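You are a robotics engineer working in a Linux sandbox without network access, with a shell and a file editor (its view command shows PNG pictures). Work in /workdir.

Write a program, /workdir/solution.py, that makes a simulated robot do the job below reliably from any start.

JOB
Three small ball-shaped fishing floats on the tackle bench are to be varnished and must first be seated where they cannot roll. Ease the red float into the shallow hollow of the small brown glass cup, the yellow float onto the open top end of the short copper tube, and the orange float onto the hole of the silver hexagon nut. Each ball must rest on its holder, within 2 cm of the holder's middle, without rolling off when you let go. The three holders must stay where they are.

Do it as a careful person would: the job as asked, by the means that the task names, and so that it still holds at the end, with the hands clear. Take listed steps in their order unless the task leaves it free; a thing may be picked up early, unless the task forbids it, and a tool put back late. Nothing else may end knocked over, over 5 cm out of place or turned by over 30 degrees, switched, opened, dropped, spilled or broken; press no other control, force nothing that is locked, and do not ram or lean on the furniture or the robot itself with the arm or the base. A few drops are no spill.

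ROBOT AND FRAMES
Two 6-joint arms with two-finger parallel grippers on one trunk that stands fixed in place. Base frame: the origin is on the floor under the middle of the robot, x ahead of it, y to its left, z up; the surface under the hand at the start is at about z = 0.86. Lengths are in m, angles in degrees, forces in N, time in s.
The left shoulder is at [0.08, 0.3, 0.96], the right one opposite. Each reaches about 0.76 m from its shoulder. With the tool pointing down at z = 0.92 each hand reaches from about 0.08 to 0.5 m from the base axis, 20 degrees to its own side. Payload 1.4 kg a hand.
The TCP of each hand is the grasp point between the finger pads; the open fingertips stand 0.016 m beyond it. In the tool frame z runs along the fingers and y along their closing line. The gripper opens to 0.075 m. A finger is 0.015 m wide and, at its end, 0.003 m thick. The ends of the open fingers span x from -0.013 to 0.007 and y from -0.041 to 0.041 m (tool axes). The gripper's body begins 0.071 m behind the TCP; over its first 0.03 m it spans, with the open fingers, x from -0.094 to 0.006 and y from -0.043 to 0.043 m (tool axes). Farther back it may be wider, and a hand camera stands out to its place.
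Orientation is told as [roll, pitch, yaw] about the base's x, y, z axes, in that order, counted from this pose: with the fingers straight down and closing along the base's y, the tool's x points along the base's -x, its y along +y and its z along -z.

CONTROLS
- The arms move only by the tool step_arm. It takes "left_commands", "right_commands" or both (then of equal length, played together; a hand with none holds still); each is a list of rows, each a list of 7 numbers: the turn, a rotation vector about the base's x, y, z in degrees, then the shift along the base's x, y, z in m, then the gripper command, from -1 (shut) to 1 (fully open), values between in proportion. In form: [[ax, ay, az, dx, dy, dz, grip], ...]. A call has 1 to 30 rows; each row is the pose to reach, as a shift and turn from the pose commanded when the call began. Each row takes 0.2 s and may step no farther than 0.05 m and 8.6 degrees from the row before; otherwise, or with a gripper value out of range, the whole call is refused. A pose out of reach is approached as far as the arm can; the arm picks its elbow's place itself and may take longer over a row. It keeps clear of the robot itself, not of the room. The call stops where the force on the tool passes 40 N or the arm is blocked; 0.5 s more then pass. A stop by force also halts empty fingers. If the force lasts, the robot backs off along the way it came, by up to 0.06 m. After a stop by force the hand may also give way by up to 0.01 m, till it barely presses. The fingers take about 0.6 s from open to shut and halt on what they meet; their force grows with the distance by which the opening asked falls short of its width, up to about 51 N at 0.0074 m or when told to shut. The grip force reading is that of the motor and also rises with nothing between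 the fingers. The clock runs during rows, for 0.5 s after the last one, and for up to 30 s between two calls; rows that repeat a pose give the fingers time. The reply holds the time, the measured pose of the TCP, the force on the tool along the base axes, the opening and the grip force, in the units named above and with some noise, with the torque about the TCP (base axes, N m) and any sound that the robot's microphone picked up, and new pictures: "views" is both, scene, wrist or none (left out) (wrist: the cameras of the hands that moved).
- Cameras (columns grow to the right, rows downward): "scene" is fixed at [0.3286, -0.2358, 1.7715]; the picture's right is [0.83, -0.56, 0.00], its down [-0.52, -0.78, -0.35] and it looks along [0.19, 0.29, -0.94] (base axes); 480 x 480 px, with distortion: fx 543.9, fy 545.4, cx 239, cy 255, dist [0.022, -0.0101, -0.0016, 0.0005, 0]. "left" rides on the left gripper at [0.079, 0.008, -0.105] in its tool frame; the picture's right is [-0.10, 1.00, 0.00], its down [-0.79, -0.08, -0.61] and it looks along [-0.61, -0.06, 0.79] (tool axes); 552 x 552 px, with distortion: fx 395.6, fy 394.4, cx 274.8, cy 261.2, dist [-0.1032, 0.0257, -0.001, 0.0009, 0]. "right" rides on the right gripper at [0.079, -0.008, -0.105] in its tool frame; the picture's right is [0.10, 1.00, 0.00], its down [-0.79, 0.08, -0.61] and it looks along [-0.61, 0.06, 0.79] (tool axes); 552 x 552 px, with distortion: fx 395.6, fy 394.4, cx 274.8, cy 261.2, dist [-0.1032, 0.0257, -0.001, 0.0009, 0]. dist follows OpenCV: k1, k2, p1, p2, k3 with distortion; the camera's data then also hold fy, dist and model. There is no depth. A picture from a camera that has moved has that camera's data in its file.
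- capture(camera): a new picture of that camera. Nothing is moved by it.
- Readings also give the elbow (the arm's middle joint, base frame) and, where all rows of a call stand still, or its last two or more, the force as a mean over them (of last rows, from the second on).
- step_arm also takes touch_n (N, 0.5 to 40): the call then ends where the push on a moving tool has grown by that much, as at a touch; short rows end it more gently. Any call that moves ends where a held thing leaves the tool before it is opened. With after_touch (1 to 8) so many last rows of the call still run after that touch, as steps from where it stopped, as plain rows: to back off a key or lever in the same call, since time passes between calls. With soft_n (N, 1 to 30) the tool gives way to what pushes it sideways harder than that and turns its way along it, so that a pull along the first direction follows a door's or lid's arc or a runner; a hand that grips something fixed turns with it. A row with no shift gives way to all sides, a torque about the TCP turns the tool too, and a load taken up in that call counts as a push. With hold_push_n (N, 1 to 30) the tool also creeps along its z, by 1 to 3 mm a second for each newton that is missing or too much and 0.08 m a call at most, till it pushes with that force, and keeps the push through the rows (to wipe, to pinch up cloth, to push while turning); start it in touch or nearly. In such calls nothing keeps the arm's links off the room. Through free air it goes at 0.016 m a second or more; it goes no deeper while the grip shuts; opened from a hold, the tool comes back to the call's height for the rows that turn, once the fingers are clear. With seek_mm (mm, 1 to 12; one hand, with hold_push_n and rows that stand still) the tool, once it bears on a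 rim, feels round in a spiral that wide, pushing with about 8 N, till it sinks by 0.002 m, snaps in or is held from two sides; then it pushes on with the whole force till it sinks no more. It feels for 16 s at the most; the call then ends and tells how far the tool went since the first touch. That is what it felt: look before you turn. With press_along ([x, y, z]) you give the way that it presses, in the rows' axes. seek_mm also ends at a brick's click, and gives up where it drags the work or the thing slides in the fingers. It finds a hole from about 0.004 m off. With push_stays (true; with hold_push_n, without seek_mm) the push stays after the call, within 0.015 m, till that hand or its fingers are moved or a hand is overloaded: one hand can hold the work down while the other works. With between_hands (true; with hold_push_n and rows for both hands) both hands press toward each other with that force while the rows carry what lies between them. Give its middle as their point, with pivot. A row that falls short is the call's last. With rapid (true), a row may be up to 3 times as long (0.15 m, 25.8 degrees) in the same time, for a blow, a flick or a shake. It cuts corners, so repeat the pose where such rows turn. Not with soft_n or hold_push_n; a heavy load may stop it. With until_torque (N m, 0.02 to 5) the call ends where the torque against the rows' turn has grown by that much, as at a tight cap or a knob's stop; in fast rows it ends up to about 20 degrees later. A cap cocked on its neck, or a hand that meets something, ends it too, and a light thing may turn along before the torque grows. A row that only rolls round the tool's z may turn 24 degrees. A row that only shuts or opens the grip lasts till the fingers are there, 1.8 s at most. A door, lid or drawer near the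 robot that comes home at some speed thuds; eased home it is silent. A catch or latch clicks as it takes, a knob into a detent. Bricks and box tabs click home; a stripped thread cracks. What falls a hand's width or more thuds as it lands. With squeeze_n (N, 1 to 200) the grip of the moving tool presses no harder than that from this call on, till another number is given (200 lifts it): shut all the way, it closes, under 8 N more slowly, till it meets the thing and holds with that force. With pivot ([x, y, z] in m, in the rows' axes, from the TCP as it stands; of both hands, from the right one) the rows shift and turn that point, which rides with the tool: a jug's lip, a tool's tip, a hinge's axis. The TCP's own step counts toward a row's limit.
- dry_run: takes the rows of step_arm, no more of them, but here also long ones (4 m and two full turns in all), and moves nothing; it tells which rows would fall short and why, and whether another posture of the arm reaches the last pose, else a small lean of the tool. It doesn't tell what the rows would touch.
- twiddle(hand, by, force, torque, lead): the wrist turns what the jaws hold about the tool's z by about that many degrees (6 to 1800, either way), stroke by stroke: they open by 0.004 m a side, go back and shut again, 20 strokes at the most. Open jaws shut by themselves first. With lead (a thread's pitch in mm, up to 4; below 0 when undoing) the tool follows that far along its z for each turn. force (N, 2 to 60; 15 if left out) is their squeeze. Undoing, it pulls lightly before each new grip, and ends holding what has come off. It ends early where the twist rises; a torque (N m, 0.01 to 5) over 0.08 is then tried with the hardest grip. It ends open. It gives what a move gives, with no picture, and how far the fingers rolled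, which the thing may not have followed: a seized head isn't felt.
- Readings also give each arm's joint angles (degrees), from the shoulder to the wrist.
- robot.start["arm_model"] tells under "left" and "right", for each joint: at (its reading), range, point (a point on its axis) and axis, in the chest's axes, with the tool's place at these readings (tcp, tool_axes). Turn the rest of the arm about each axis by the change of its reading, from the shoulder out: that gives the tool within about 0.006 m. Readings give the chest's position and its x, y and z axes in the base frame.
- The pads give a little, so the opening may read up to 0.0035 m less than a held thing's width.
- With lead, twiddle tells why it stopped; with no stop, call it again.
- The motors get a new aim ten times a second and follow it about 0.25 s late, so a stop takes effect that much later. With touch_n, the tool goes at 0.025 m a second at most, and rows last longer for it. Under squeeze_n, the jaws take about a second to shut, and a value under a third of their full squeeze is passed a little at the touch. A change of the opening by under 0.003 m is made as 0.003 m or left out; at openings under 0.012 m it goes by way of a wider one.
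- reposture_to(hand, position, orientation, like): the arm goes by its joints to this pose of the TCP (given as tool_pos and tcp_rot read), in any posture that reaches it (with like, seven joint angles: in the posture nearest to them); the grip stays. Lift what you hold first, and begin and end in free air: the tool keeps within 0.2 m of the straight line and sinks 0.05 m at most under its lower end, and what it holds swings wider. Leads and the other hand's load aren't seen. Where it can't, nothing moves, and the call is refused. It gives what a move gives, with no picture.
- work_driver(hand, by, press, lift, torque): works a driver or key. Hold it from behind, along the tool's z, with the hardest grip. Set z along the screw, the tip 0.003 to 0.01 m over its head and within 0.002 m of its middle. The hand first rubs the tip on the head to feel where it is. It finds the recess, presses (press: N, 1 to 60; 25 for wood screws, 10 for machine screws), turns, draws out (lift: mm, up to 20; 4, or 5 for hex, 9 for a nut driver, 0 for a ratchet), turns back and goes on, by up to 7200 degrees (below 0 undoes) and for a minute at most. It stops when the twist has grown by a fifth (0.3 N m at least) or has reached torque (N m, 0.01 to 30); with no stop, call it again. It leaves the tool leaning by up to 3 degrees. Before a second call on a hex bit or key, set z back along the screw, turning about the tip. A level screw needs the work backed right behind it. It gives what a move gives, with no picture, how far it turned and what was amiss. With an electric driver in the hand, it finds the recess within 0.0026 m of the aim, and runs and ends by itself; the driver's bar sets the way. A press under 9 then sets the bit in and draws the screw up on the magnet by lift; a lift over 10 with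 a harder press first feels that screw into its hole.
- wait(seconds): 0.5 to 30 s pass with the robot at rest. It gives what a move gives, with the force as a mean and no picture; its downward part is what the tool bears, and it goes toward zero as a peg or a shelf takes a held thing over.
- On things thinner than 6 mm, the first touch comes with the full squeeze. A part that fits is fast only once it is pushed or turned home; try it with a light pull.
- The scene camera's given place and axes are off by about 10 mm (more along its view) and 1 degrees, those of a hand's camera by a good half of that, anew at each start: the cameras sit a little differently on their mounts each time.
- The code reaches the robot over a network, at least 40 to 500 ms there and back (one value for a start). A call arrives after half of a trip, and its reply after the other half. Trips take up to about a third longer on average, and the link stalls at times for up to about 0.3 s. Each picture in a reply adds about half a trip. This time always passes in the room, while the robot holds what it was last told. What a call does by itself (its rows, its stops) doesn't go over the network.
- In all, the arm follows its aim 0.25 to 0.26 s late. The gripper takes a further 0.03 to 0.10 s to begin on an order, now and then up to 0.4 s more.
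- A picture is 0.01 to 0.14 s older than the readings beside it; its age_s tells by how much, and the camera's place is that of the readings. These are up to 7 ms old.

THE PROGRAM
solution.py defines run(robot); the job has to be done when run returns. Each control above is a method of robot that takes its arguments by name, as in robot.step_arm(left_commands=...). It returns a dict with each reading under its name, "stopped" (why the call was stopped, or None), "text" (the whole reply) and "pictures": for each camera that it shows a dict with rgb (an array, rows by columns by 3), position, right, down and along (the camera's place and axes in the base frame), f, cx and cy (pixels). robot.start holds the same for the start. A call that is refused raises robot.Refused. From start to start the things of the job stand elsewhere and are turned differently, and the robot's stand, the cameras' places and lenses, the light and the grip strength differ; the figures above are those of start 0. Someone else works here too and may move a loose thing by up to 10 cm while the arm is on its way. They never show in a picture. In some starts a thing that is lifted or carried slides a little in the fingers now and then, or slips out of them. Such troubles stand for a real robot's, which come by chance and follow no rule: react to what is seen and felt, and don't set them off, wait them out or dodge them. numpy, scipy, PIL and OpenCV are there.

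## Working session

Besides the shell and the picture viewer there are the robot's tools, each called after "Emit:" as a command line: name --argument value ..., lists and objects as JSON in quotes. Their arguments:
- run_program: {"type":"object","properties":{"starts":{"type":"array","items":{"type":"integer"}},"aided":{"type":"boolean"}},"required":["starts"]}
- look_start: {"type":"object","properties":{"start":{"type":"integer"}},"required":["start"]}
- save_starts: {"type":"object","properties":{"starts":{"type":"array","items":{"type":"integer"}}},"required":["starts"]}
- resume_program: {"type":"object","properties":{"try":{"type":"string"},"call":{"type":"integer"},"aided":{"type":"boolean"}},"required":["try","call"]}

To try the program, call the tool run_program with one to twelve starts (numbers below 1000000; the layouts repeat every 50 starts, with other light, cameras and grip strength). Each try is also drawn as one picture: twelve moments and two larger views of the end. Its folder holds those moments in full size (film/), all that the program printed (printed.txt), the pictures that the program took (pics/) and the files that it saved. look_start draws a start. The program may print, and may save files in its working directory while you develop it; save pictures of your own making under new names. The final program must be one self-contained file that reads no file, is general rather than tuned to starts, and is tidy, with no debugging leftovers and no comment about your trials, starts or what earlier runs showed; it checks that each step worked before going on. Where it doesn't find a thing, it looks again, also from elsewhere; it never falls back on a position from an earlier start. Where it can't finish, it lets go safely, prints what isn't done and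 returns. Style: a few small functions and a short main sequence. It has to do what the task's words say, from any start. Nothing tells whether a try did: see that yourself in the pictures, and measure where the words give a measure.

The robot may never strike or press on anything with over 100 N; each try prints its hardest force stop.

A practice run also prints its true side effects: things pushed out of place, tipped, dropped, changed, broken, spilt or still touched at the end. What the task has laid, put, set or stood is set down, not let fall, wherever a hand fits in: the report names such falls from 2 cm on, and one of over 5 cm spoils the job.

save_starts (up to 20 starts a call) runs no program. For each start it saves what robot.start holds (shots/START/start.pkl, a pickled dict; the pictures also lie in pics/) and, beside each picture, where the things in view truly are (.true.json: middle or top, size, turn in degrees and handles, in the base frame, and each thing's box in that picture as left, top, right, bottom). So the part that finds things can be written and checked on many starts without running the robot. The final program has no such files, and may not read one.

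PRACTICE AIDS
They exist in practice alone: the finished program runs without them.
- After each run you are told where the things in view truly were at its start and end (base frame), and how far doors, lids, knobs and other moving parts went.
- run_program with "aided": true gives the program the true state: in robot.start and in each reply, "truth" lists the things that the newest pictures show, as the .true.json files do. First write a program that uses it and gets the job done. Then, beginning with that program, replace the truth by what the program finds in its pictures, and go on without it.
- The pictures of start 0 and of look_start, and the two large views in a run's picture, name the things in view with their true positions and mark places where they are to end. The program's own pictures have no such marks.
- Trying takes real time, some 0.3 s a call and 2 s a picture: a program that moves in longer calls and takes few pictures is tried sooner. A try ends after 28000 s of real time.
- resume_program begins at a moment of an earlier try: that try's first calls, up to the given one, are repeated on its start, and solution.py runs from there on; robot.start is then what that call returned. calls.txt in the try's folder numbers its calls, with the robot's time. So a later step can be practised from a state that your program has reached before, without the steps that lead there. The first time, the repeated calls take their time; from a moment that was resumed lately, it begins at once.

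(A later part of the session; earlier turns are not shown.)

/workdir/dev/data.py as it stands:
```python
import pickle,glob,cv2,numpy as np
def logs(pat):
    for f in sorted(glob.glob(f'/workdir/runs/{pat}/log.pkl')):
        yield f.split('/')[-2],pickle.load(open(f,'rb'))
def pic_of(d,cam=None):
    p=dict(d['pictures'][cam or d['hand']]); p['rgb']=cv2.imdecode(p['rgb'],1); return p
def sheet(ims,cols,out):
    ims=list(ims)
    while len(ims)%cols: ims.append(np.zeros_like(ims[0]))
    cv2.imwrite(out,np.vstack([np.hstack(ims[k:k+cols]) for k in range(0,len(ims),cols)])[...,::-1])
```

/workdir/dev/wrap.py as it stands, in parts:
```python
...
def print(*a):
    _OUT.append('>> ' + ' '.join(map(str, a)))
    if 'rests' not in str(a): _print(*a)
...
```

```bash
cd /workdir/dev && export OMP_NUM_THREADS=1 OPENBLAS_NUM_THREADS=1 && python p4.py '028_*'; cat > nudge.py <<'EOF'
import data,sys,numpy as np
for name,L in data.logs(sys.argv[1]):
    last={}; ev=[]
    for k,(t,d) in enumerate(L):
        h=d.get('hand'); tcp=np.array(d[h+'_tool_pos']) if h else None
        for x in d.get('truth',[]):
            if x['name'] not in('bobber','caster cup','hex nut','copper coupler'): continue
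            key=x.get('id') or (x['name'],str(x.get('colour') or x.get('color') or x.get('label')))
            p=np.array(x['centre']); 
            if x['name']=='bobber':
                prev=last.setdefault('B',[]); dist=[np.linalg.norm(p-q) for q in prev]
                if dist and 0.0015<min(dist)<0.03 and (tcp is None or np.linalg.norm(p-tcp)>0.028): ev.append((k,t[-22:],'bobber',round(min(dist)*1e3)))
                prev.append(p)
            else:
                if x['name'] in last and np.linalg.norm(p-last[x['name']])>0.0009: ev.append((k,t[-22:],x['name'],round(np.linalg.norm(p-last[x['name']])*1e3)))
                last[x['name']]=p
    print(name,ev)
EOF
python nudge.py '028_*'; awk '/plan yellow/{f=1} /plan orange/{f=0} f' ../runs/028_start118/out.txt | grep -v "skew\|survey" | cut -c1-150 | head -150
```

```text
start118 22 r cup  lean 50 legs 5 miss [ 2.2 -0.1  4.1] held [ 6.1  1.8  0.0] tilt 1 creep [ 0.1  0.3 -0.3] end [ 6.1  1.8  0.0] 0
start37  43 l tube lean 41 legs 6 miss [ 5.8  1.5  0.7] held [ 7.9  1.6  0.0] tilt 0 creep [-2.8 -0.2 -1.6] end [ 7.9  1.6  0.0] 0
21 held|miss|end mean [ 0.9  0.3  0.7  0.4  0.0  0.9  0.6  0.3 -0.0] sd [ 2.6  1.3  0.7  1.9  0.6  1.1  2.5  1.1  0.2]
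028_start104 []
028_start118 []
028_start137 []
028_start187 []
028_start37 []
028_start78 []
028_start88 []
    plan yellow cost 0.1 left (h-39 l34) (h-4 l34)
28 stand_off l [0.4429, 0.054, 0.959] miss [0.9 6.7 1.6] w0.075 F[-4.0, 1.7, -1.5] 
    locate yellow 1.85 moved [-7.4  5.4  0.9]
    locate yellow 2.05 moved [ 0.6 -1.1 -1.1]
    plan yellow cost 0.1 left (h-39 l34) (h-3 l34)
29 stand_off l [0.4415, 0.0502, 0.9594] miss [ 1.  -4.5  0.8] w0.075 F[-4.5, 1.8, -1.3] 
    locate yellow 2.08 moved [1.2 2.4 0.2]
    locate yellow 2.07 moved [ 0.1 -0.  -0. ]
30 pick_up/close_in/advance l [0.4494, 0.0496, 0.9406] miss [-1.7 -0.2  1.5] w0.058 F[-4.9, 1.8, -1.9] 
    locate yellow 2.03 moved [-0.  -0.   0.2]
    locate yellow 2.04 moved [-0.1 -0.1  0. ]
31 pick_up/close_in/advance l [0.4734, 0.0339, 0.9067] miss [-0.3  2.2 -0.9] w0.058 F[-4.4, 3.1, -0.8] 
    locate yellow 2.04 moved [-1.5 -2.   0.6]
    locate yellow 2.04 moved [ 0.5 -0.4 -0.4]
32 pick_up/close_in/advance l [0.4858, 0.0211, 0.8918] miss [1.4 1.3 1.5] w0.058 F[-4.0, 3.4, -1.1] 
    locate yellow 1.97 moved [-1.9 -1.5  0.8]
33 pick_up/close_in/advance l [0.489, 0.0132, 0.8819] miss [-0.2 -0.5 -0.1] w0.058 F[-3.8, 2.5, 0.2] 
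    locate yellow 1.98 moved [-0.6 -0.1  0.7]
34 pick_up/close_in/advance l [0.4931, 0.0102, 0.878] miss [ 0.7 -0.5  0.7] w0.058 F[-5.1, 3.3, -0.2] 
    locate yellow 1.95 moved [-0.7  0.1  0. ]
    locate yellow 1.95 moved [-0.4  0.3  0.2]
35 pick_up/set_fingers l [0.4962, 0.0083, 0.8791] miss [ 3.1 -1.9  1.1] w0.030 F[-1.9, 0.5, -0.5] 
36 pick_up/rise l [0.4996, 0.0053, 0.9481] miss [ -1.8   0.4 -12.4] w0.004 F[1.3, -0.6, 2.0] stopped in row 6 (left hand): the held thing left the too
>> Setback: the yellow float slipped out of the fingers
37 withdraw/clear_away/let_go/set_fingers l [0.4997, 0.0056, 0.9483] miss [0.1 0.3 0.2] w0.052 F[0.1, 0.4, 0.3] 
38 withdraw/clear_away/rise l [0.4997, 0.0055, 0.9507] miss [ -0.1  -0.  -10.1] w0.052 F[3.0, -1.9, -0.7] 
39 withdraw/clear_away/park l [0.2873, 0.429, 1.0009] miss [-2.7 -1.  10.9] w0.075 F[-2.8, -2.8, -3.2] 
    plan yellow cost 0.3 left (h-20 l34) (h-4 l34)
41 stand_off l [0.4586, 0.003, 0.962] miss [0.9 4.2 1.2] w0.075 F[-2.8, 2.1, -1.0] 
    locate yellow 1.91 moved [ 1.7  5.7 -5.3]
    plan yellow cost 0.9 left (h-29 l44) (h-3 l44)
42 stand_off l [0.4471, 0.0212, 0.9501] miss [ 1.  -4.4 -5.4] w0.075 F[6.8, -5.7, 1.4] 
    locate yellow 1.83 moved [15.1 -7.6 -5.8]
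43 pick_up/close_in/advance l [0.4842, 0.0047, 0.9321] miss [-4.1  2.   3.5] w0.057 F[-7.4, 4.2, -2.1] 
    locate yellow 1.74 moved [ 0.4 -2.9  1.2]
44 pick_up/close_in/advance l [0.5138, -0.0144, 0.8991] miss [ 0.1 -0.1  1.2] w0.057 F[-4.8, 2.3, 1.0] 
    locate yellow 1.54 moved [ 1.7 -2.3  2.8]
45 pick_up/close_in/advance l [0.5295, -0.0235, 0.8841] miss [0.6 0.7 0.5] w0.057 F[-5.9, 2.4, -0.4] 
    locate yellow 1.36 moved [ 2.8 -1.8  0.7]
46 pick_up/close_in/advance l [0.5398, -0.0307, 0.8768] miss [ 1.9 -1.3  1.6] w0.057 F[-5.7, 3.3, 0.2] 
    locate yellow 1.43 moved [-2.3 -0.6  2.6]
47 pick_up/close_in/advance l [0.5408, -0.0316, 0.873] miss [0.5 0.5 1.1] w0.057 F[-4.4, 1.8, 1.4] 
    locate yellow 1.41 moved [-0.9 -0.8  1.6]
    locate yellow 1.42 moved [-2.5  0.   0.8]
48 pick_up/set_fingers l [0.5415, -0.0321, 0.8727] miss [ 0.7 -0.5 -0.3] w0.030 F[-2.3, 1.9, 0.5] 
49 pick_up/rise l [0.5452, -0.0354, 0.9377] miss [ -1.6   0.4 -20.2] w0.000 F[1.0, -1.0, 0.2] stopped in row 5 (left hand): the held thing left the to
>> Setback: the yellow float slipped out of the fingers
50 withdraw/clear_away/let_go/set_fingers l [0.5449, -0.0357, 0.9375] miss [-0.3 -0.3 -0.2] w0.051 F[-2.7, 1.3, -1.7] 
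51 withdraw/clear_away/rise l [0.5458, -0.0354, 0.9501] miss [ 0.5  0.5 -8.1] w0.051 F[4.7, -3.3, -1.8] 
52 withdraw/clear_away l [0.482, 0.0036, 0.9697] miss [1.6 0.6 4.6] w0.051 F[4.7, -2.7, 1.3] 
53 withdraw/clear_away/park l [0.2888, 0.4264, 0.9928] miss [-1.2 -3.6  2.8] w0.075 F[-3.3, -2.8, -2.6] 
    plan yellow cost 6.8 left (h-39 l52) (h-4 l52)
55 stand_off l [0.5361, -0.0012, 0.9611] miss [-2.3  5.9  2.9] w0.075 F[-6.2, 3.7, -1.9] 
    locate yellow 1.86 moved [-7.6  0.5 -6.1]
    plan yellow cost 7.3 right (h27 l50) (h46 l54)
56 withdraw/clear_away l [0.4848, 0.0348, 0.9716] miss [ 0.7 -4.8 -4.5] w0.075 F[7.1, -3.8, 1.5] 
57 withdraw/clear_away/park l [0.2912, 0.4274, 0.9935] miss [ 1.2 -2.6  3.5] w0.075 F[-2.9, -3.4, -2.0] 
58 stand_off r [0.5188, -0.127, 0.9508] miss [-3.6 -3.4 -1.3] w0.075 F[-3.2, -0.9, -0.3] 
    locate yellow 1.70 moved [-2.9  7.8  3.3]
59 pick_up/close_in/advance r [0.5594, -0.0947, 0.9364] miss [1.5 1.5 2.7] w0.060 F[-5.5, -2.0, -1.5] 
    locate yellow 1.83 moved [ 0.9 -3.1  0.1]
60 pick_up/close_in/advance r [0.5834, -0.0866, 0.9021] miss [-1.  -0.2  0.3] w0.057 F[-7.8, -3.1, 0.8] 
    locate yellow 1.92 moved [-0.2 -3.7  1.2]
61 pick_up/close_in/advance r [0.598, -0.0808, 0.8867] miss [0.1 2.3 0.7] w0.057 F[-5.8, -1.7, 0.2] 
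    locate yellow 1.67 moved [ 1.5 -0.1  0.3]
62 pick_up/close_in/advance r [0.605, -0.0795, 0.8771] miss [-1.2 -0.  -0.2] w0.057 F[-5.7, -1.7, 0.4] 
    locate yellow 1.54 moved [ 0.  -1.1  0.2]
63 pick_up/close_in/advance r [0.6104, -0.078, 0.8729] miss [0.  0.1 0.6] w0.057 F[-5.6, -1.1, 0.9] 
    locate yellow 1.72 moved [ 0.2 -0.3  0.3]
    locate yellow 1.72 moved [ 0.1 -0.   0.1]
64 pick_up/set_fingers r [0.6133, -0.0767, 0.8749] miss [2.9 1.3 2. ] w0.043 F[-5.3, -1.4, -0.7] 
>> Setback: the fingers have no square grip on the yellow float
65 withdraw/clear_away/let_go/set_fingers r [0.6144, -0.0764, 0.876] miss [1.1 0.3 1.1] w0.065 F[-1.1, 0.5, 1.1] 
66 withdraw/clear_away/rise r [0.6188, -0.0757, 0.9394] miss [ -1.   -1.5 -17.8] w0.065 F[-0.7, 0.7, -1.9] 
67 withdraw/clear_away/rise r [0.6199, -0.0755, 0.9591] miss [0.8 0.1 1.6] w0.065 F[1.4, 0.9, -1.2] 
68 withdraw/clear_away r [0.4897, -0.1414, 0.9845] miss [ 3.8  1.3 10.4] w0.065 F[4.4, 1.6, 1.2] 
69 withdraw/clear_away/park r [0.287, -0.4298, 0.9914] miss [-3.   0.2  1.4] w0.075 F[-2.0, 2.0, -2.5] 
    plan yellow cost 5.1 left (h-19 l52) (h-5 l52)
71 stand_off l [0.5113, -0.0346, 0.9595] miss [-0.8  5.2  2. ] w0.075 F[-4.2, 5.1, -0.6] 
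    locate yellow 2.20 moved [-5.5 13.  -2.4]
    plan yellow cost 4.0 left (h-18 l50) (h-3 l50)
72 stand_off l [0.5113, -0.0327, 0.9576] miss [ 1.2 -3.3  2.5] w0.075 F[-0.5, 0.2, 1.1] 
    locate yellow 2.15 moved [ 3.1  1.  -1. ]
73 pick_up/close_in/advance l [0.5517, -0.0415, 0.9317] miss [-2.5  0.5 -0.7] w0.057 F[-9.3, 5.9, -1.2] 
    locate yellow 2.17 moved [-0.3 -0.8  1.2]
74 pick_up/close_in/advance l [0.5821, -0.0525, 0.9039] miss [ 0.9 -0.5  2.2] w0.057 F[-7.8, 4.7, -0.5] 
    locate yellow 2.18 moved [-0.  -2.3  1.9]
75 pick_up/close_in/advance l [0.5955, -0.0595, 0.8856] miss [-0.3 -0.4 -0.9] w0.057 F[-5.0, 1.7, 0.4] 
    locate yellow 2.29 moved [-1.4 -0.5  1.5]
76 pick_up/close_in/advance l [0.6027, -0.0632, 0.8794] miss [ 0.4 -1.1  0.7] w0.057 F[-4.7, 2.5, -0.7] 
    locate yellow 2.23 moved [ 0.3 -0.9  0.5]
77 pick_up/close_in/advance l [0.6068, -0.0637, 0.8747] miss [-0.2  0.5  0.8] w0.057 F[-5.8, 4.1, 0.0] 
    locate yellow 2.27 moved [ 0.  -0.1 -0. ]
    locate yellow 2.28 moved [ 0.5 -0.3 -0.1]
78 pick_up/set_fingers l [0.6077, -0.063, 0.8744] miss [ 0.9  0.7 -0.3] w0.030 F[-2.2, 1.4, 1.3] 
79 pick_up/rise l [0.6108, -0.064, 0.9363] miss [ -1.5   2.1 -22. ] w0.030 F[6.5, -4.3, 0.8] 
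    locate yellow 1.52 moved [ 0.9 -0.7  0.2]
    hold [-0.2 -0.3  8.9]
80 pick_up/rise l [0.6121, -0.0648, 0.9589] miss [ 0.9 -0.6  0.3] w0.030 F[2.8, -2.6, -0.5] 
    locate yellow 1.54 moved [-0.9  0.9 -0.4]
    hold [0.4 0.2 8.8]
81 seat_float/stand_off l [0.3788, 0.2419, 1.0061] miss [ 4.1 -1.3 17.6] w0.030 F[2.6, -1.8, 1.4] 
    locate yellow 1.69 moved [ 0.6 -0.2  0.4]
    hold [-0.1  0.1  8.7]
    locate tube 2.63 moved [ 2.3  2.2 -4.5]
    locate tube 2.69 moved [ 1.1 -0.1 -0.6]
82 seat_float/close_in/advance l [0.4158, 0.2346, 0.9641] miss [-8.2  1.3 -6.1] w0.030 F[-3.5, 1.0, -0.8] 
    locate yellow 1.90 moved [-1.7 -0.1  0. ]
    hold [ 0.4 -0.2  8.3]
    locate tube 2.92 moved [-1.9 -2.3  0.8]
    locate tube 2.94 moved [ 0.  -0.1 -0. ]
83 seat_float/close_in/advance l [0.4529, 0.2333, 0.9396] miss [ 0.3 -0.   0.3] w0.030 F[-4.4, -0.1, -1.0] 
    locate yellow 1.80 moved [-1.7  0.2  0.3]
    hold [ 0.7 -0.2  7.7]
    locate tube 2.93 moved [-0.8 -0.5 -0.4]
    locate tube 2.93 moved [-0.6  0.1  0.3]
84 seat_float/close_in/advance l [0.4675, 0.2344, 0.9228] miss [0.1 0.3 0.9] w0.030 F[-3.1, -0.6, -1.2] 
    locate yellow 1.80 moved [ 2.3  0.4 -0.9]
    hold [0.7 0.4 8.8]
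    locate tube 2.87 moved [-0.1 -0.4  0. ]
85 seat_float/close_in/advance l [0.474, 0.2343, 0.9132] miss [-0.6  0.1 -0.5] w0.030 F[-4.0, 0.1, -0.2] 
    locate yellow 1.80 moved [ 1.2 -0.2  0.3]
    hold [0.1 0.3 9. ]
    locate tube 2.82 moved [-0.  -0.3 -0. ]
86 seat_float/close_in/advance l [0.479, 0.2339, 0.9092] miss [ 0.1 -0.7  1. ] w0.030 F[-4.0, -0.2, -0.5] 
    locate yellow 1.85 moved [ 0.6  0.2 -0.3]
    hold [0.2 0.5 9.3]
    locate tube 2.49 moved [ 0.4 -0.3 -0.7]
87 seat_float/let_go/set_fingers l [0.4809, 0.2339, 0.9107] miss [1.9 0.  1.5] w0.051 F[-3.8, 0.2, -0.3] 
88 withdraw/clear_away/rise l [0.4849, 0.2319, 0.9728] miss [ 1.6 -1.6 -6.4] w0.051 F[3.7, 0.1, -0.5] 
89 withdraw/clear_away/park l [0.29, 0.4306, 0.9951] miss [-0.   0.6  5.1] w0.074 F[-2.4, -2.7, -1.5] 
```

```bash
cd /workdir && cp dev/cand.py dev/main_v5.py && cp dev/cand.py dev/main.py && cp dev/cand.py solution.py && wc solution.py && md5sum solution.py dev/main_v4.py && cat solution.py | head -420
```

```text
  826  4908 39104 solution.py
f9449c88312b5e9c02bb5533b8f2586b  solution.py
46ac8635b792e66b40b43a02fa57c261  dev/main_v4.py
"""Seats the red, yellow and orange floats on the glass cup, the copper tube and the hexagon nut.

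The scene camera tells roughly where things stand. The hand camera then guides each grasp and each
seating by fitting the things' outlines, so the arm's own errors drop out. After every attempt the
scene camera shows what is seated and what is left to do.
"""
import cv2
import numpy as np
from scipy.optimize import linear_sum_assignment
from scipy.spatial.transform import Rotation

HOLDER = {"red": "cup", "yellow": "tube", "orange": "nut"}
ATTEMPTS = 6

UP = np.array([0.0, 0.0, 1.0])
FLAT = np.array([1.0, 1.0, 0.0])
BENCH_Z = 0.86
# Height of a float's middle and of a holder's top above its foot, and the things' radii.
HEIGHT = {"float": 0.016, "cup": 0.012, "tube": 0.034, "nut": 0.010}
RADIUS = {"float": 0.017, "cup": 0.020, "tube": 0.012, "nut": 0.012}
# The room left to a float as cylinders (radius, top above its middle); a touch at the stem tips it over.
FLOAT_TIERS = [(0.017, 0.009), (0.012, 0.016), (0.008, 0.03)]

SHOULDER = {"left": np.array([0.06, 0.3, 0.96]), "right": np.array([0.06, -0.3, 0.96])}
FINGERS_DOWN = np.diag([-1.0, 1.0, -1.0])
FULL_OPENING = 0.075
PICK_OPENING = 0.058
SQUEEZE = 12
# In the tool frame: where a float is grasped, an open fingertip, and balls (x, y, z, radius) that cover
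# the hand camera, its line of sight, the float and the gripper's body, and a finger from its inner face.
GRASP = np.array([0.0, 0.0, 0.008])
FINGERTIP = np.array([0.006, 0.0395, 0.016])
HAND = np.array([[0.085, 0, -0.113, 0.015], [0.04, 0, -0.11, 0.012], [0.051, 0, -0.065, 0.004],
                 [0.028, 0, -0.032, 0.004], [0, 0, 0.008, 0.017], [0, 0.08, -0.11, 0.012], [0, -0.08, -0.11, 0.012]])
FINGER = np.array([[0, 0.001, 0.008, 0.007], [0, 0.008, -0.03, 0.012], [0, 0.019, -0.075, 0.012],
                   [-0.035, 0.019, -0.07, 0.012]])

# Ranges of log brightness, log red/green and log green/blue, each counted from the bench's own.
COLOURS = {
    "red": [(-2.2, 0.3), (0.6, 2.0), (-0.5, 0.3)],
    "yellow": [(-1.8, 0.6), (-0.3, 0.14), (0.45, 2.0)],
    "orange": [(-1.8, 0.4), (0.2, 0.62), (0.55, 2.0)],
    "pale": [(-1.0, 1.2), (-0.45, 0.02), (-0.8, -0.1)],
    "brown": [(-1.5, -0.3), (0.1, 0.55), (0.08, 0.7)],
    "dim": [(-1.5, -0.15), (-0.12, 0.55), (-0.35, 0.7)],
    "copper": [(-1.3, 0.1), (0.17, 0.62), (0.0, 0.8)],
    "bore": [(-2.5, -1.0), (-0.2, 0.7), (-0.6, 0.5)],
    "bare": [(-0.7, 0.6), (-0.22, 0.16), (-0.17, 0.4)],
}
# How much each colour speaks for or against a thing.
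TINTS = {
    "red": {"red": 1, "pale": 0.7, "yellow": -1, "orange": -1},
    "yellow": {"yellow": 1, "pale": 0.7, "red": -1, "orange": -1},
    "orange": {"orange": 1, "pale": 0.7, "red": -1, "yellow": -1},
    "cup": {"brown": 0.5, "dim": 0.5},
    "tube": {"copper": 1, "bore": 0.7},
    "nut": {"pale": 1},
}


class Setback(Exception):
    """A step did not work; the attempt is given up and the bench looked at anew."""


class Unseen(Setback):
    """A thing is not where it was looked for."""


def unit(v):
    return v / np.linalg.norm(v)


def apart(a, b):
    """Distance as seen from above."""
    return np.linalg.norm((a - b)[..., :2], axis=-1)


def kind(name):
    return "float" if name in HOLDER else name


def label(name):
    return f"the {name} float" if name in HOLDER else f"the {name}"


# ---------------------------------------------------------------- seeing

def lathe(parts, sides=24, tilt=0, turn=0):
    """Corner points of convex turned parts, each given as rings (radius, height) in mm."""
    a = np.arange(sides) * 2 * np.pi / sides
    pose = Rotation.from_euler("yz", (tilt, turn), degrees=True)
    return [pose.apply(np.vstack([np.c_[r * np.cos(a), r * np.sin(a), np.full(sides, z)] for r, z in rings])) / 1000
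            for rings in parts]


def make_models():
    """For each kind of thing, a few rough models and the exact ones in every way it can stand."""
    body = [(8, -16.1), (14.7, -9.7), (17.45, 0), (14.6, 10.3), (4.1, 17.5)]
    parts = [body, [(17.45, 0)], [(4.1, 17.5), (4.1, 23.7)]]
    floats = [lathe(parts)] + [lathe(parts, 24, tilt, t) for tilt in (75, 90, 105) for t in range(0, 360, 15)]
    ball = lathe([[(16.8 * np.cos(a), 16.8 * np.sin(a)) for a in np.linspace(-1.5, 1.5, 13)]])
    cup = [lathe([[(19.1, -11.5), (20.7, 0)]])]
    cups = [lathe([[(19.4, -11.8), (21, 0)], [(21, 0)]], sides=12, turn=t) for t in range(0, 30, 5)]
    tube = [lathe([[(11.6, -34), (11.6, 0)], [(8.6, 0)]])]
    nuts = [lathe([[(12.1, -10), (12.1, 0)], [(5.7, 0)]], sides=6, turn=t) for t in range(0, 60, 5)]
    return {"float": ([ball, floats[0]], floats), "cup": (cup, cups), "tube": (tube, tube), "nut": (nuts[::4], nuts)}


MODELS = make_models()


def stem(model):
    """The way that a float's stem points."""
    return unit(model[-1].mean(0))


def sample(image, pixels):
    flat = np.float32(pixels).reshape(-1, pixels.shape[-2], 2)
    return cv2.remap(image, flat, None, cv2.INTER_LINEAR).reshape(pixels.shape[:-1] + (-1,))


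def edge_field(rgb):
    """Colour edges as vectors at twice their angle, evened out so that faint ones count too."""
    r, g, b = cv2.GaussianBlur(np.float32(rgb), (0, 0), 1.0).transpose(2, 0, 1)
    gy, gx = np.gradient(np.dstack([(r + g + b) / 3, r - 1.3 * g, g - 1.45 * b]), axis=(0, 1))
    energy = (gx * gx + gy * gy).sum(2)
    level = cv2.GaussianBlur(energy, (0, 0), 2.5) + 3 * np.median(energy) + 1e-3
    return np.dstack([(gx * gx - gy * gy).sum(2), 2 * (gx * gy).sum(2)]) / level[..., None]


def along_outline(corners, spans, count):
    """Evenly spaced points on a chain of straight sides, and the side that each lies on."""
    lengths = np.linalg.norm(spans, axis=1)
    ends = np.cumsum(lengths)
    at = (np.arange(count) + 0.5) / count * ends[-1]
    k = np.searchsorted(ends, at)
    return corners[k] + spans[k] * (1 - (ends[k] - at) / lengths[k])[:, None], spans[k]


def find_fingertips(grey):
    """Pixels of the two tips of the dark, open fingers."""
    finger, behind = np.percentile(grey[400:440], 18), np.percentile(grey[100:330], 60)
    dark = cv2.morphologyEx(np.uint8(grey < 0.6 * finger + 0.4 * behind), cv2.MORPH_OPEN, np.ones((3, 3)))
    labels = cv2.connectedComponents(dark)[1]
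    rows, columns = np.nonzero(np.isin(labels, labels[400][dark[400] > 0]))
    tips = []
    for side in (abs(columns - 165) < 75, abs(columns - 385) < 75):
        if not side.any():
            return None
        top = rows[side].min()
        tips.append([columns[side & (rows <= top + 4)].mean(), top])
    return np.array(tips)


class View:
    """A picture with its camera, in which things are found by their outline and colour."""

    def __init__(self, picture):
        self.eye = np.array(picture["position"], float)
        self.axes = np.array([picture["right"], picture["down"], picture["along"]])
        self.lens = np.array([[picture["f"], 0, picture["cx"]], [0, picture["fy"], picture["cy"]], [0, 0, 1]])
        self.distortion = np.array(picture["dist"], float)
        self.edges = edge_field(picture["rgb"])
        r, g, b = np.log(cv2.GaussianBlur(np.float32(picture["rgb"]), (0, 0), 0.7) + 12).transpose(2, 0, 1)
        self.tones = np.dstack([(r + g + b) / 3, r - g, g - b])
        self.tones -= self.bench_tone()
        self.fields = {}

    def project(self, points):
        local = (np.reshape(points, (-1, 3)) - self.eye) @ self.axes.T
        local[:, 2] = np.maximum(local[:, 2], 0.7 * np.hypot(local[:, 0], local[:, 1]) + 1e-6)
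        pixels = cv2.projectPoints(local, np.zeros(3), np.zeros(3), self.lens, self.distortion)[0]
        return pixels.reshape(np.shape(points)[:-1] + (2,))

    def rays(self, pixels):
        flat = cv2.undistortPoints(np.float64(pixels).reshape(-1, 1, 2), self.lens, self.distortion)[:, 0]
        return (np.c_[flat, np.ones(len(flat))] @ self.axes).reshape(np.shape(pixels)[:-1] + (3,))

    def depth(self, spot):
        return max((spot - self.eye) @ self.axes[2], 0.08)

    def at_height(self, spot, z):
        """The point at height z on the line of sight to spot."""
        ray = spot - self.eye
        return self.eye + ray * (z - self.eye[2]) / np.minimum(ray[..., 2:], -1e-6)

    def bench_tone(self):
        rows, columns = np.mgrid[4:self.tones.shape[0]:8, 4:self.tones.shape[1]:8].reshape(2, -1)
        x, y, _ = self.at_height(self.eye + self.rays(np.c_[columns, rows]), BENCH_Z).T
        tones = self.tones[rows, columns]
        wood = (tones[:, 0] > 3.9) & (tones[:, 1] + tones[:, 2] > 0.3) & (x > 0.36) & (x < 0.8) & (abs(y) < 0.35)
        return np.median(tones[wood] if wood.sum() > 50 else tones, axis=0)

    def match(self, colour, tones):
        low, high = np.float32(COLOURS[colour]).T
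        return np.clip(np.minimum(tones - low, high - tones).min(-1) / 0.12 + 0.5, 0, 1)

    def shows(self, colour, points):
        """How well the colour is seen at each of the points, from 0 to 1."""
        pixels = self.project(points)
        inside = ((pixels > 0) & (pixels < self.tones.shape[1::-1])).all(-1)
        return self.match(colour, sample(self.tones, pixels)) * inside

    def field(self, name):
        if name not in self.fields:
            tint = sum(weight * self.match(colour, self.tones) for colour, weight in TINTS[name].items())
            self.fields[name] = np.float32(np.dstack([self.edges, np.minimum(tint, 1)]))
        return self.fields[name]

    def stencil(self, model, spot, count=72):
        """Pixels and weights that ask for edges on the outline, and for the colour inside but not outside."""
        hulls = [cv2.convexHull(np.float32(self.project(spot + part)))[:, 0] for part in model]
        sides = [np.roll(hull, -1, 0) - hull for hull in hulls]
        outline, direction = along_outline(np.vstack(hulls), np.vstack(sides), count)
        rim = along_outline(hulls[0], sides[0], 12)[0]
        pixels = np.vstack([outline] + [rim.mean(0) + size * (rim - rim.mean(0)) for size in (0.45, 0.8, 1.35)])
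        angle = 2 * np.arctan2(direction[:, 1], direction[:, 0])
        weights = np.zeros((len(pixels), 3), np.float32)
        weights[:count, :2] = -np.c_[np.cos(angle), np.sin(angle)] / count
        weights[count:, 2] = np.repeat([0.5, 0.5, -1], 12) / 12
        return pixels, weights.ravel()

    def search(self, name, models, spot, reach, step, scales, guess=0, doubt=np.inf):
        """Best (score, place, model) within reach pixels of spot; places far from guess count less."""
        grid = np.arange(-reach, reach + step / 2, step)
        shifts = np.float32(np.dstack(np.meshgrid(grid, grid)).reshape(-1, 2))
        anchor = self.project(spot)
        rays = self.rays(anchor + shifts) * self.depth(spot)
        best = (-np.inf,)
        for model in models:
            pixels, weights = self.stencil(model, spot)
            for scale in scales:
                found = sample(self.field(name), np.float32(anchor + scale * (pixels - anchor)) + shifts[:, None])
                places = self.eye + rays / scale
                scores = found.reshape(len(shifts), -1) @ weights - 0.3 * ((places - guess) ** 2).sum(1) / doubt ** 2
                if scores.max() > best[0]:
                    best = scores.max(), places[scores.argmax()], model
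        return best

    def painted_like(self, models, spot):
        """Those of a float's models which come nearest to having the painted half where it is seen."""
        ball = MODELS["float"][0][0][0]
        facing = ball[ball @ unit(self.eye - spot) > 0.005]
        paint = np.clip(sample(self.tones, self.project(spot + facing))[:, 1:].sum(1) - 0.05, -0.25, 0.25)
        return sorted(models, key=lambda model: -paint @ np.tanh(facing @ stem(model) / 0.002))[:9]

    def locate(self, name, guess, doubt, model=None):
        """Score, place and model of a thing within about doubt of guess; its distance comes from its size."""
        angle = min(doubt / self.depth(guess), 0.28)
        scales = np.exp(np.linspace(-angle, angle, 2 * int(angle / 0.025) + 3))
        rough, exact = MODELS[kind(name)] if model is None else ([model], [model])
        _, spot, _ = self.search(name, rough, guess, self.lens[0, 0] * angle, 1.5, scales, guess, doubt)
        if name in HOLDER:
            exact = exact[:1] + self.painted_like(exact[1:], spot)
        _, spot, model = self.search(name, exact, spot, 5, 1, np.linspace(0.92, 1.08, 9), guess, doubt)
        return self.search(name, [model], spot, 1.5, 0.3, np.linspace(0.976, 1.024, 13), guess, doubt)

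    def levelling(self, name, spot, model):
        """The turn of the camera that makes a thing look as level as it stands."""
        ahead = unit((spot - self.eye) * FLAT)
        turn = np.eye(3)
        for axis in (np.cross(UP, ahead), ahead):
            turns = Rotation.from_rotvec(np.outer(np.arange(-7.5, 8, 1.5), axis), degrees=True)
            scores = np.array([self.search(name, [[part @ turn @ tilt for part in model]], spot, 4, 0.8,
                                           np.linspace(0.92, 1.08, 13))[0] for tilt in turns.as_matrix()])
            turn = turn @ turns.mean(np.exp((scores - scores.max()) / 0.025)).as_matrix()
        return turn

    def on_bare_wood(self, spot):
        """What a match gains by standing free on the bench."""
        return 0.8 * self.shows("bare", spot + lathe([[(33, 0)]])[0]).mean()

    def sweep(self, name, scales):
        """(score, place) of whatever on the bench looks like the thing."""
        model = MODELS[kind(name)][0][:1]
        hits = []
        for x, y in np.mgrid[0.3:0.82:0.05, -0.5:0.52:0.05].reshape(2, -1).T:
            tile = np.array([x, y, BENCH_Z + HEIGHT[kind(name)]])
            reach = self.lens[0, 0] * 0.028 / self.depth(tile)
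            if (abs(self.project(tile) - self.lens[:2, 2]) > self.lens[:2, 2] + reach).any():
                continue
            score, spot, _ = self.search(name, model, tile, reach, min(reach / 16, 2), scales)
            if score > 0.6:
                score, spot, _ = self.search(name, model, spot, 1.5, 0.5, (0.95, 1, 1.05))
                hits.append((score + self.on_bare_wood(spot), spot))
        return hits


# ---------------------------------------------------------------- moving

def tool_axes(heading, lean):
    """The tool's axes with the fingers leaning from straight down toward the heading (degrees)."""
    return Rotation.from_euler("yz", (-lean, heading), degrees=True).as_matrix() @ FINGERS_DOWN


def way_in(hand, spot, axes, laden):
    """Forward and down, so no joint has to turn back; with a float also slant, so the first takes up its play."""
    way = unit(0.9 * unit(axes[:, 2] * FLAT) - UP)
    aside = unit(np.cross(UP, spot - SHOULDER[hand]))
    return way + aside * np.copysign(max(0, 0.16 * laden - abs(way @ aside)), way @ aside)


class Arm:
    """One arm with its gripper and hand camera."""

    def __init__(self, robot, hand):
        self.robot, self.hand = robot, hand
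        self.side = np.sign(SHOULDER[hand][1])
        self.opening = FULL_OPENING
        self.parked = False
        # The float in the fingers: its colour; its middle, upright and model in the tool frame; its origin.
        self.colour, self.hold, self.up, self.model, self.origin = None, GRASP, None, None, None
        # What the pictures tell of the true turn of the tool and the true place of its camera.
        self.skew, self.mount, self.brightest = np.eye(3), np.zeros(3), 0
        self.read(robot.start)
        self.look()

    def read(self, reply):
        self.reply = reply
        self.tcp = np.array(reply[self.hand + "_tool_pos"])
        turn = Rotation.from_euler("xyz", reply[self.hand + "_tcp_rot"], degrees=True).as_matrix()
        self.axes = turn @ FINGERS_DOWN @ self.skew
        self.width = reply[self.hand + "_grip_width"]

    def aim(self, axes):
        """From the TCP to the point that is to meet a thing: the grasp point, or the held float's foot."""
        if not self.colour:
            return axes @ GRASP
        up = axes @ self.up
        return axes @ self.hold - HEIGHT["float"] * up - RADIUS["nut"] * apart(up, UP) * UP

    def move(self, tcp, axes=None, step=0.03, settle=1, **options):
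        """Goes in a straight line by what is still missing, so the joints' sag drops out; checks on a held float."""
        shift = tcp - self.tcp
        turn = np.zeros(3) if axes is None else Rotation.from_matrix(axes @ self.axes.T).as_rotvec(degrees=True)
        count = min(int(max(np.linalg.norm(shift) / step, np.linalg.norm(turn) / 6)) + 1, 30 - settle)
        grip = 2 * self.opening / FULL_OPENING - 1
        rows = [(np.r_[turn, shift] * min(k / count, 1)).tolist() + [grip] for k in range(1, count + settle + 1)]
        self.parked = False
        if self.colour:
            options["views"] = "wrist"
        try:
            self.read(self.robot.step_arm(**{self.hand + "_commands": rows}, **options))
        except self.robot.Refused as refusal:
            raise Setback(f"a move of the {self.hand} arm was refused: {refusal}")
        if self.colour and (self.width < 0.02 or "left the tool" in str(self.reply["stopped"])):
            colour, self.colour, self.hold = self.colour, None, GRASP
            raise Setback(f"{label(colour)} slipped out of the fingers")
        if self.reply["stopped"]:
            raise Setback(f"the {self.hand} arm was {self.reply['stopped']}")
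        if self.colour:
            self.track_float()

    def set_fingers(self, opening):
        self.opening = min(opening, FULL_OPENING)
        self.move(self.tcp, settle=5, squeeze_n=SQUEEZE)

    def rise(self, z):
        """Lifts by the shoulder alone, which neither dips nor drags the hand."""
        for _ in range(2):
            if z > self.tcp[2] + 0.012:
                out = self.tcp - SHOULDER[self.hand]
                angle = (z - self.tcp[2]) / np.linalg.norm(out)
                swing = Rotation.from_rotvec(unit(np.cross(out, UP)) * angle).as_matrix()
                self.move(SHOULDER[self.hand] + swing @ out, swing @ self.axes, 0.02)

    def park(self, **options):
        self.opening = FULL_OPENING
        self.move(SHOULDER[self.hand] + [0.23, self.side * 0.13, 0.03], tool_axes(self.side * 30, 10), 0.045, **options)
        self.parked = True

    def look(self):
        """The hand camera's view that came with the last move."""
        picture = self.reply["pictures"][self.hand]
        view = View(picture)
        turn = self.axes @ self.skew @ self.axes.T
        view.eye, view.axes = self.tcp + turn @ (view.eye - self.tcp), view.axes @ turn.T
        if self.width > FULL_OPENING - 0.002:
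            self.align_camera(view, picture["rgb"])
        view.eye += self.axes @ self.mount
        return view

    def align_camera(self, view, rgb):
        """Works out how the camera sits on its mount from where it sees the open fingertips."""
        self.brightest = np.maximum(self.brightest, cv2.GaussianBlur(np.float32(rgb), (0, 0), 1).mean(2))
        tips = find_fingertips(self.brightest)
        if tips is None:
            return
        a, b = (ray / np.hypot(ray[0], ray[2]) for ray in view.rays(tips) @ self.axes)
        eye = FINGERTIP * [1, 0, 1] - (a + b) * FINGERTIP[1] / max(b[1] - a[1], 0.1)
        mount = eye - (view.eye - self.tcp) @ self.axes
        if abs(unit(b - a)[1]) > 0.997 and np.linalg.norm(mount) < 0.027:
            self.mount = mount

    def find(self, name, guess, doubt, least, known):
        score, spot, model = self.look().locate(name, guess, doubt, known)
        if score < least:
            raise Unseen(f"the {self.hand} hand's camera does not see {label(name)}")
        return score, spot, model

    def see(self, name, guess, doubt, least, known=None):
        """Place and model of a thing near guess; how level it looks corrects the tool's turn."""
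        score, spot, model = self.find(name, guess, doubt, least, known)
        if score < 1.5 or name in HOLDER and stem(model)[2] < 0.9:
            return spot, model
        turn = self.look().levelling(name, spot, model)
        skew = Rotation.from_matrix(self.skew @ self.axes.T @ turn @ self.axes)
        if skew.magnitude() < np.radians(11):
            self.skew, spot = skew.as_matrix(), self.tcp + turn @ (spot - self.tcp)
            self.read(self.reply)
        return self.look().locate(name, spot, 0.015, known)[1:]

    def follow(self, name, spot, least, known):
        """A thing's place from close by; it stays as it was where the held float hides too much."""
        score, seen, _ = self.find(name, spot, 0.011, least, known)
        return spot + (seen - spot) * np.clip((score - 1.0) / 0.5, 0, 0.75)

    def track_float(self):
        """Follows the float's sliding in the fingers; its distance from the camera is trusted less."""
        view, expected = self.look(), self.tcp + self.axes @ self.hold
```

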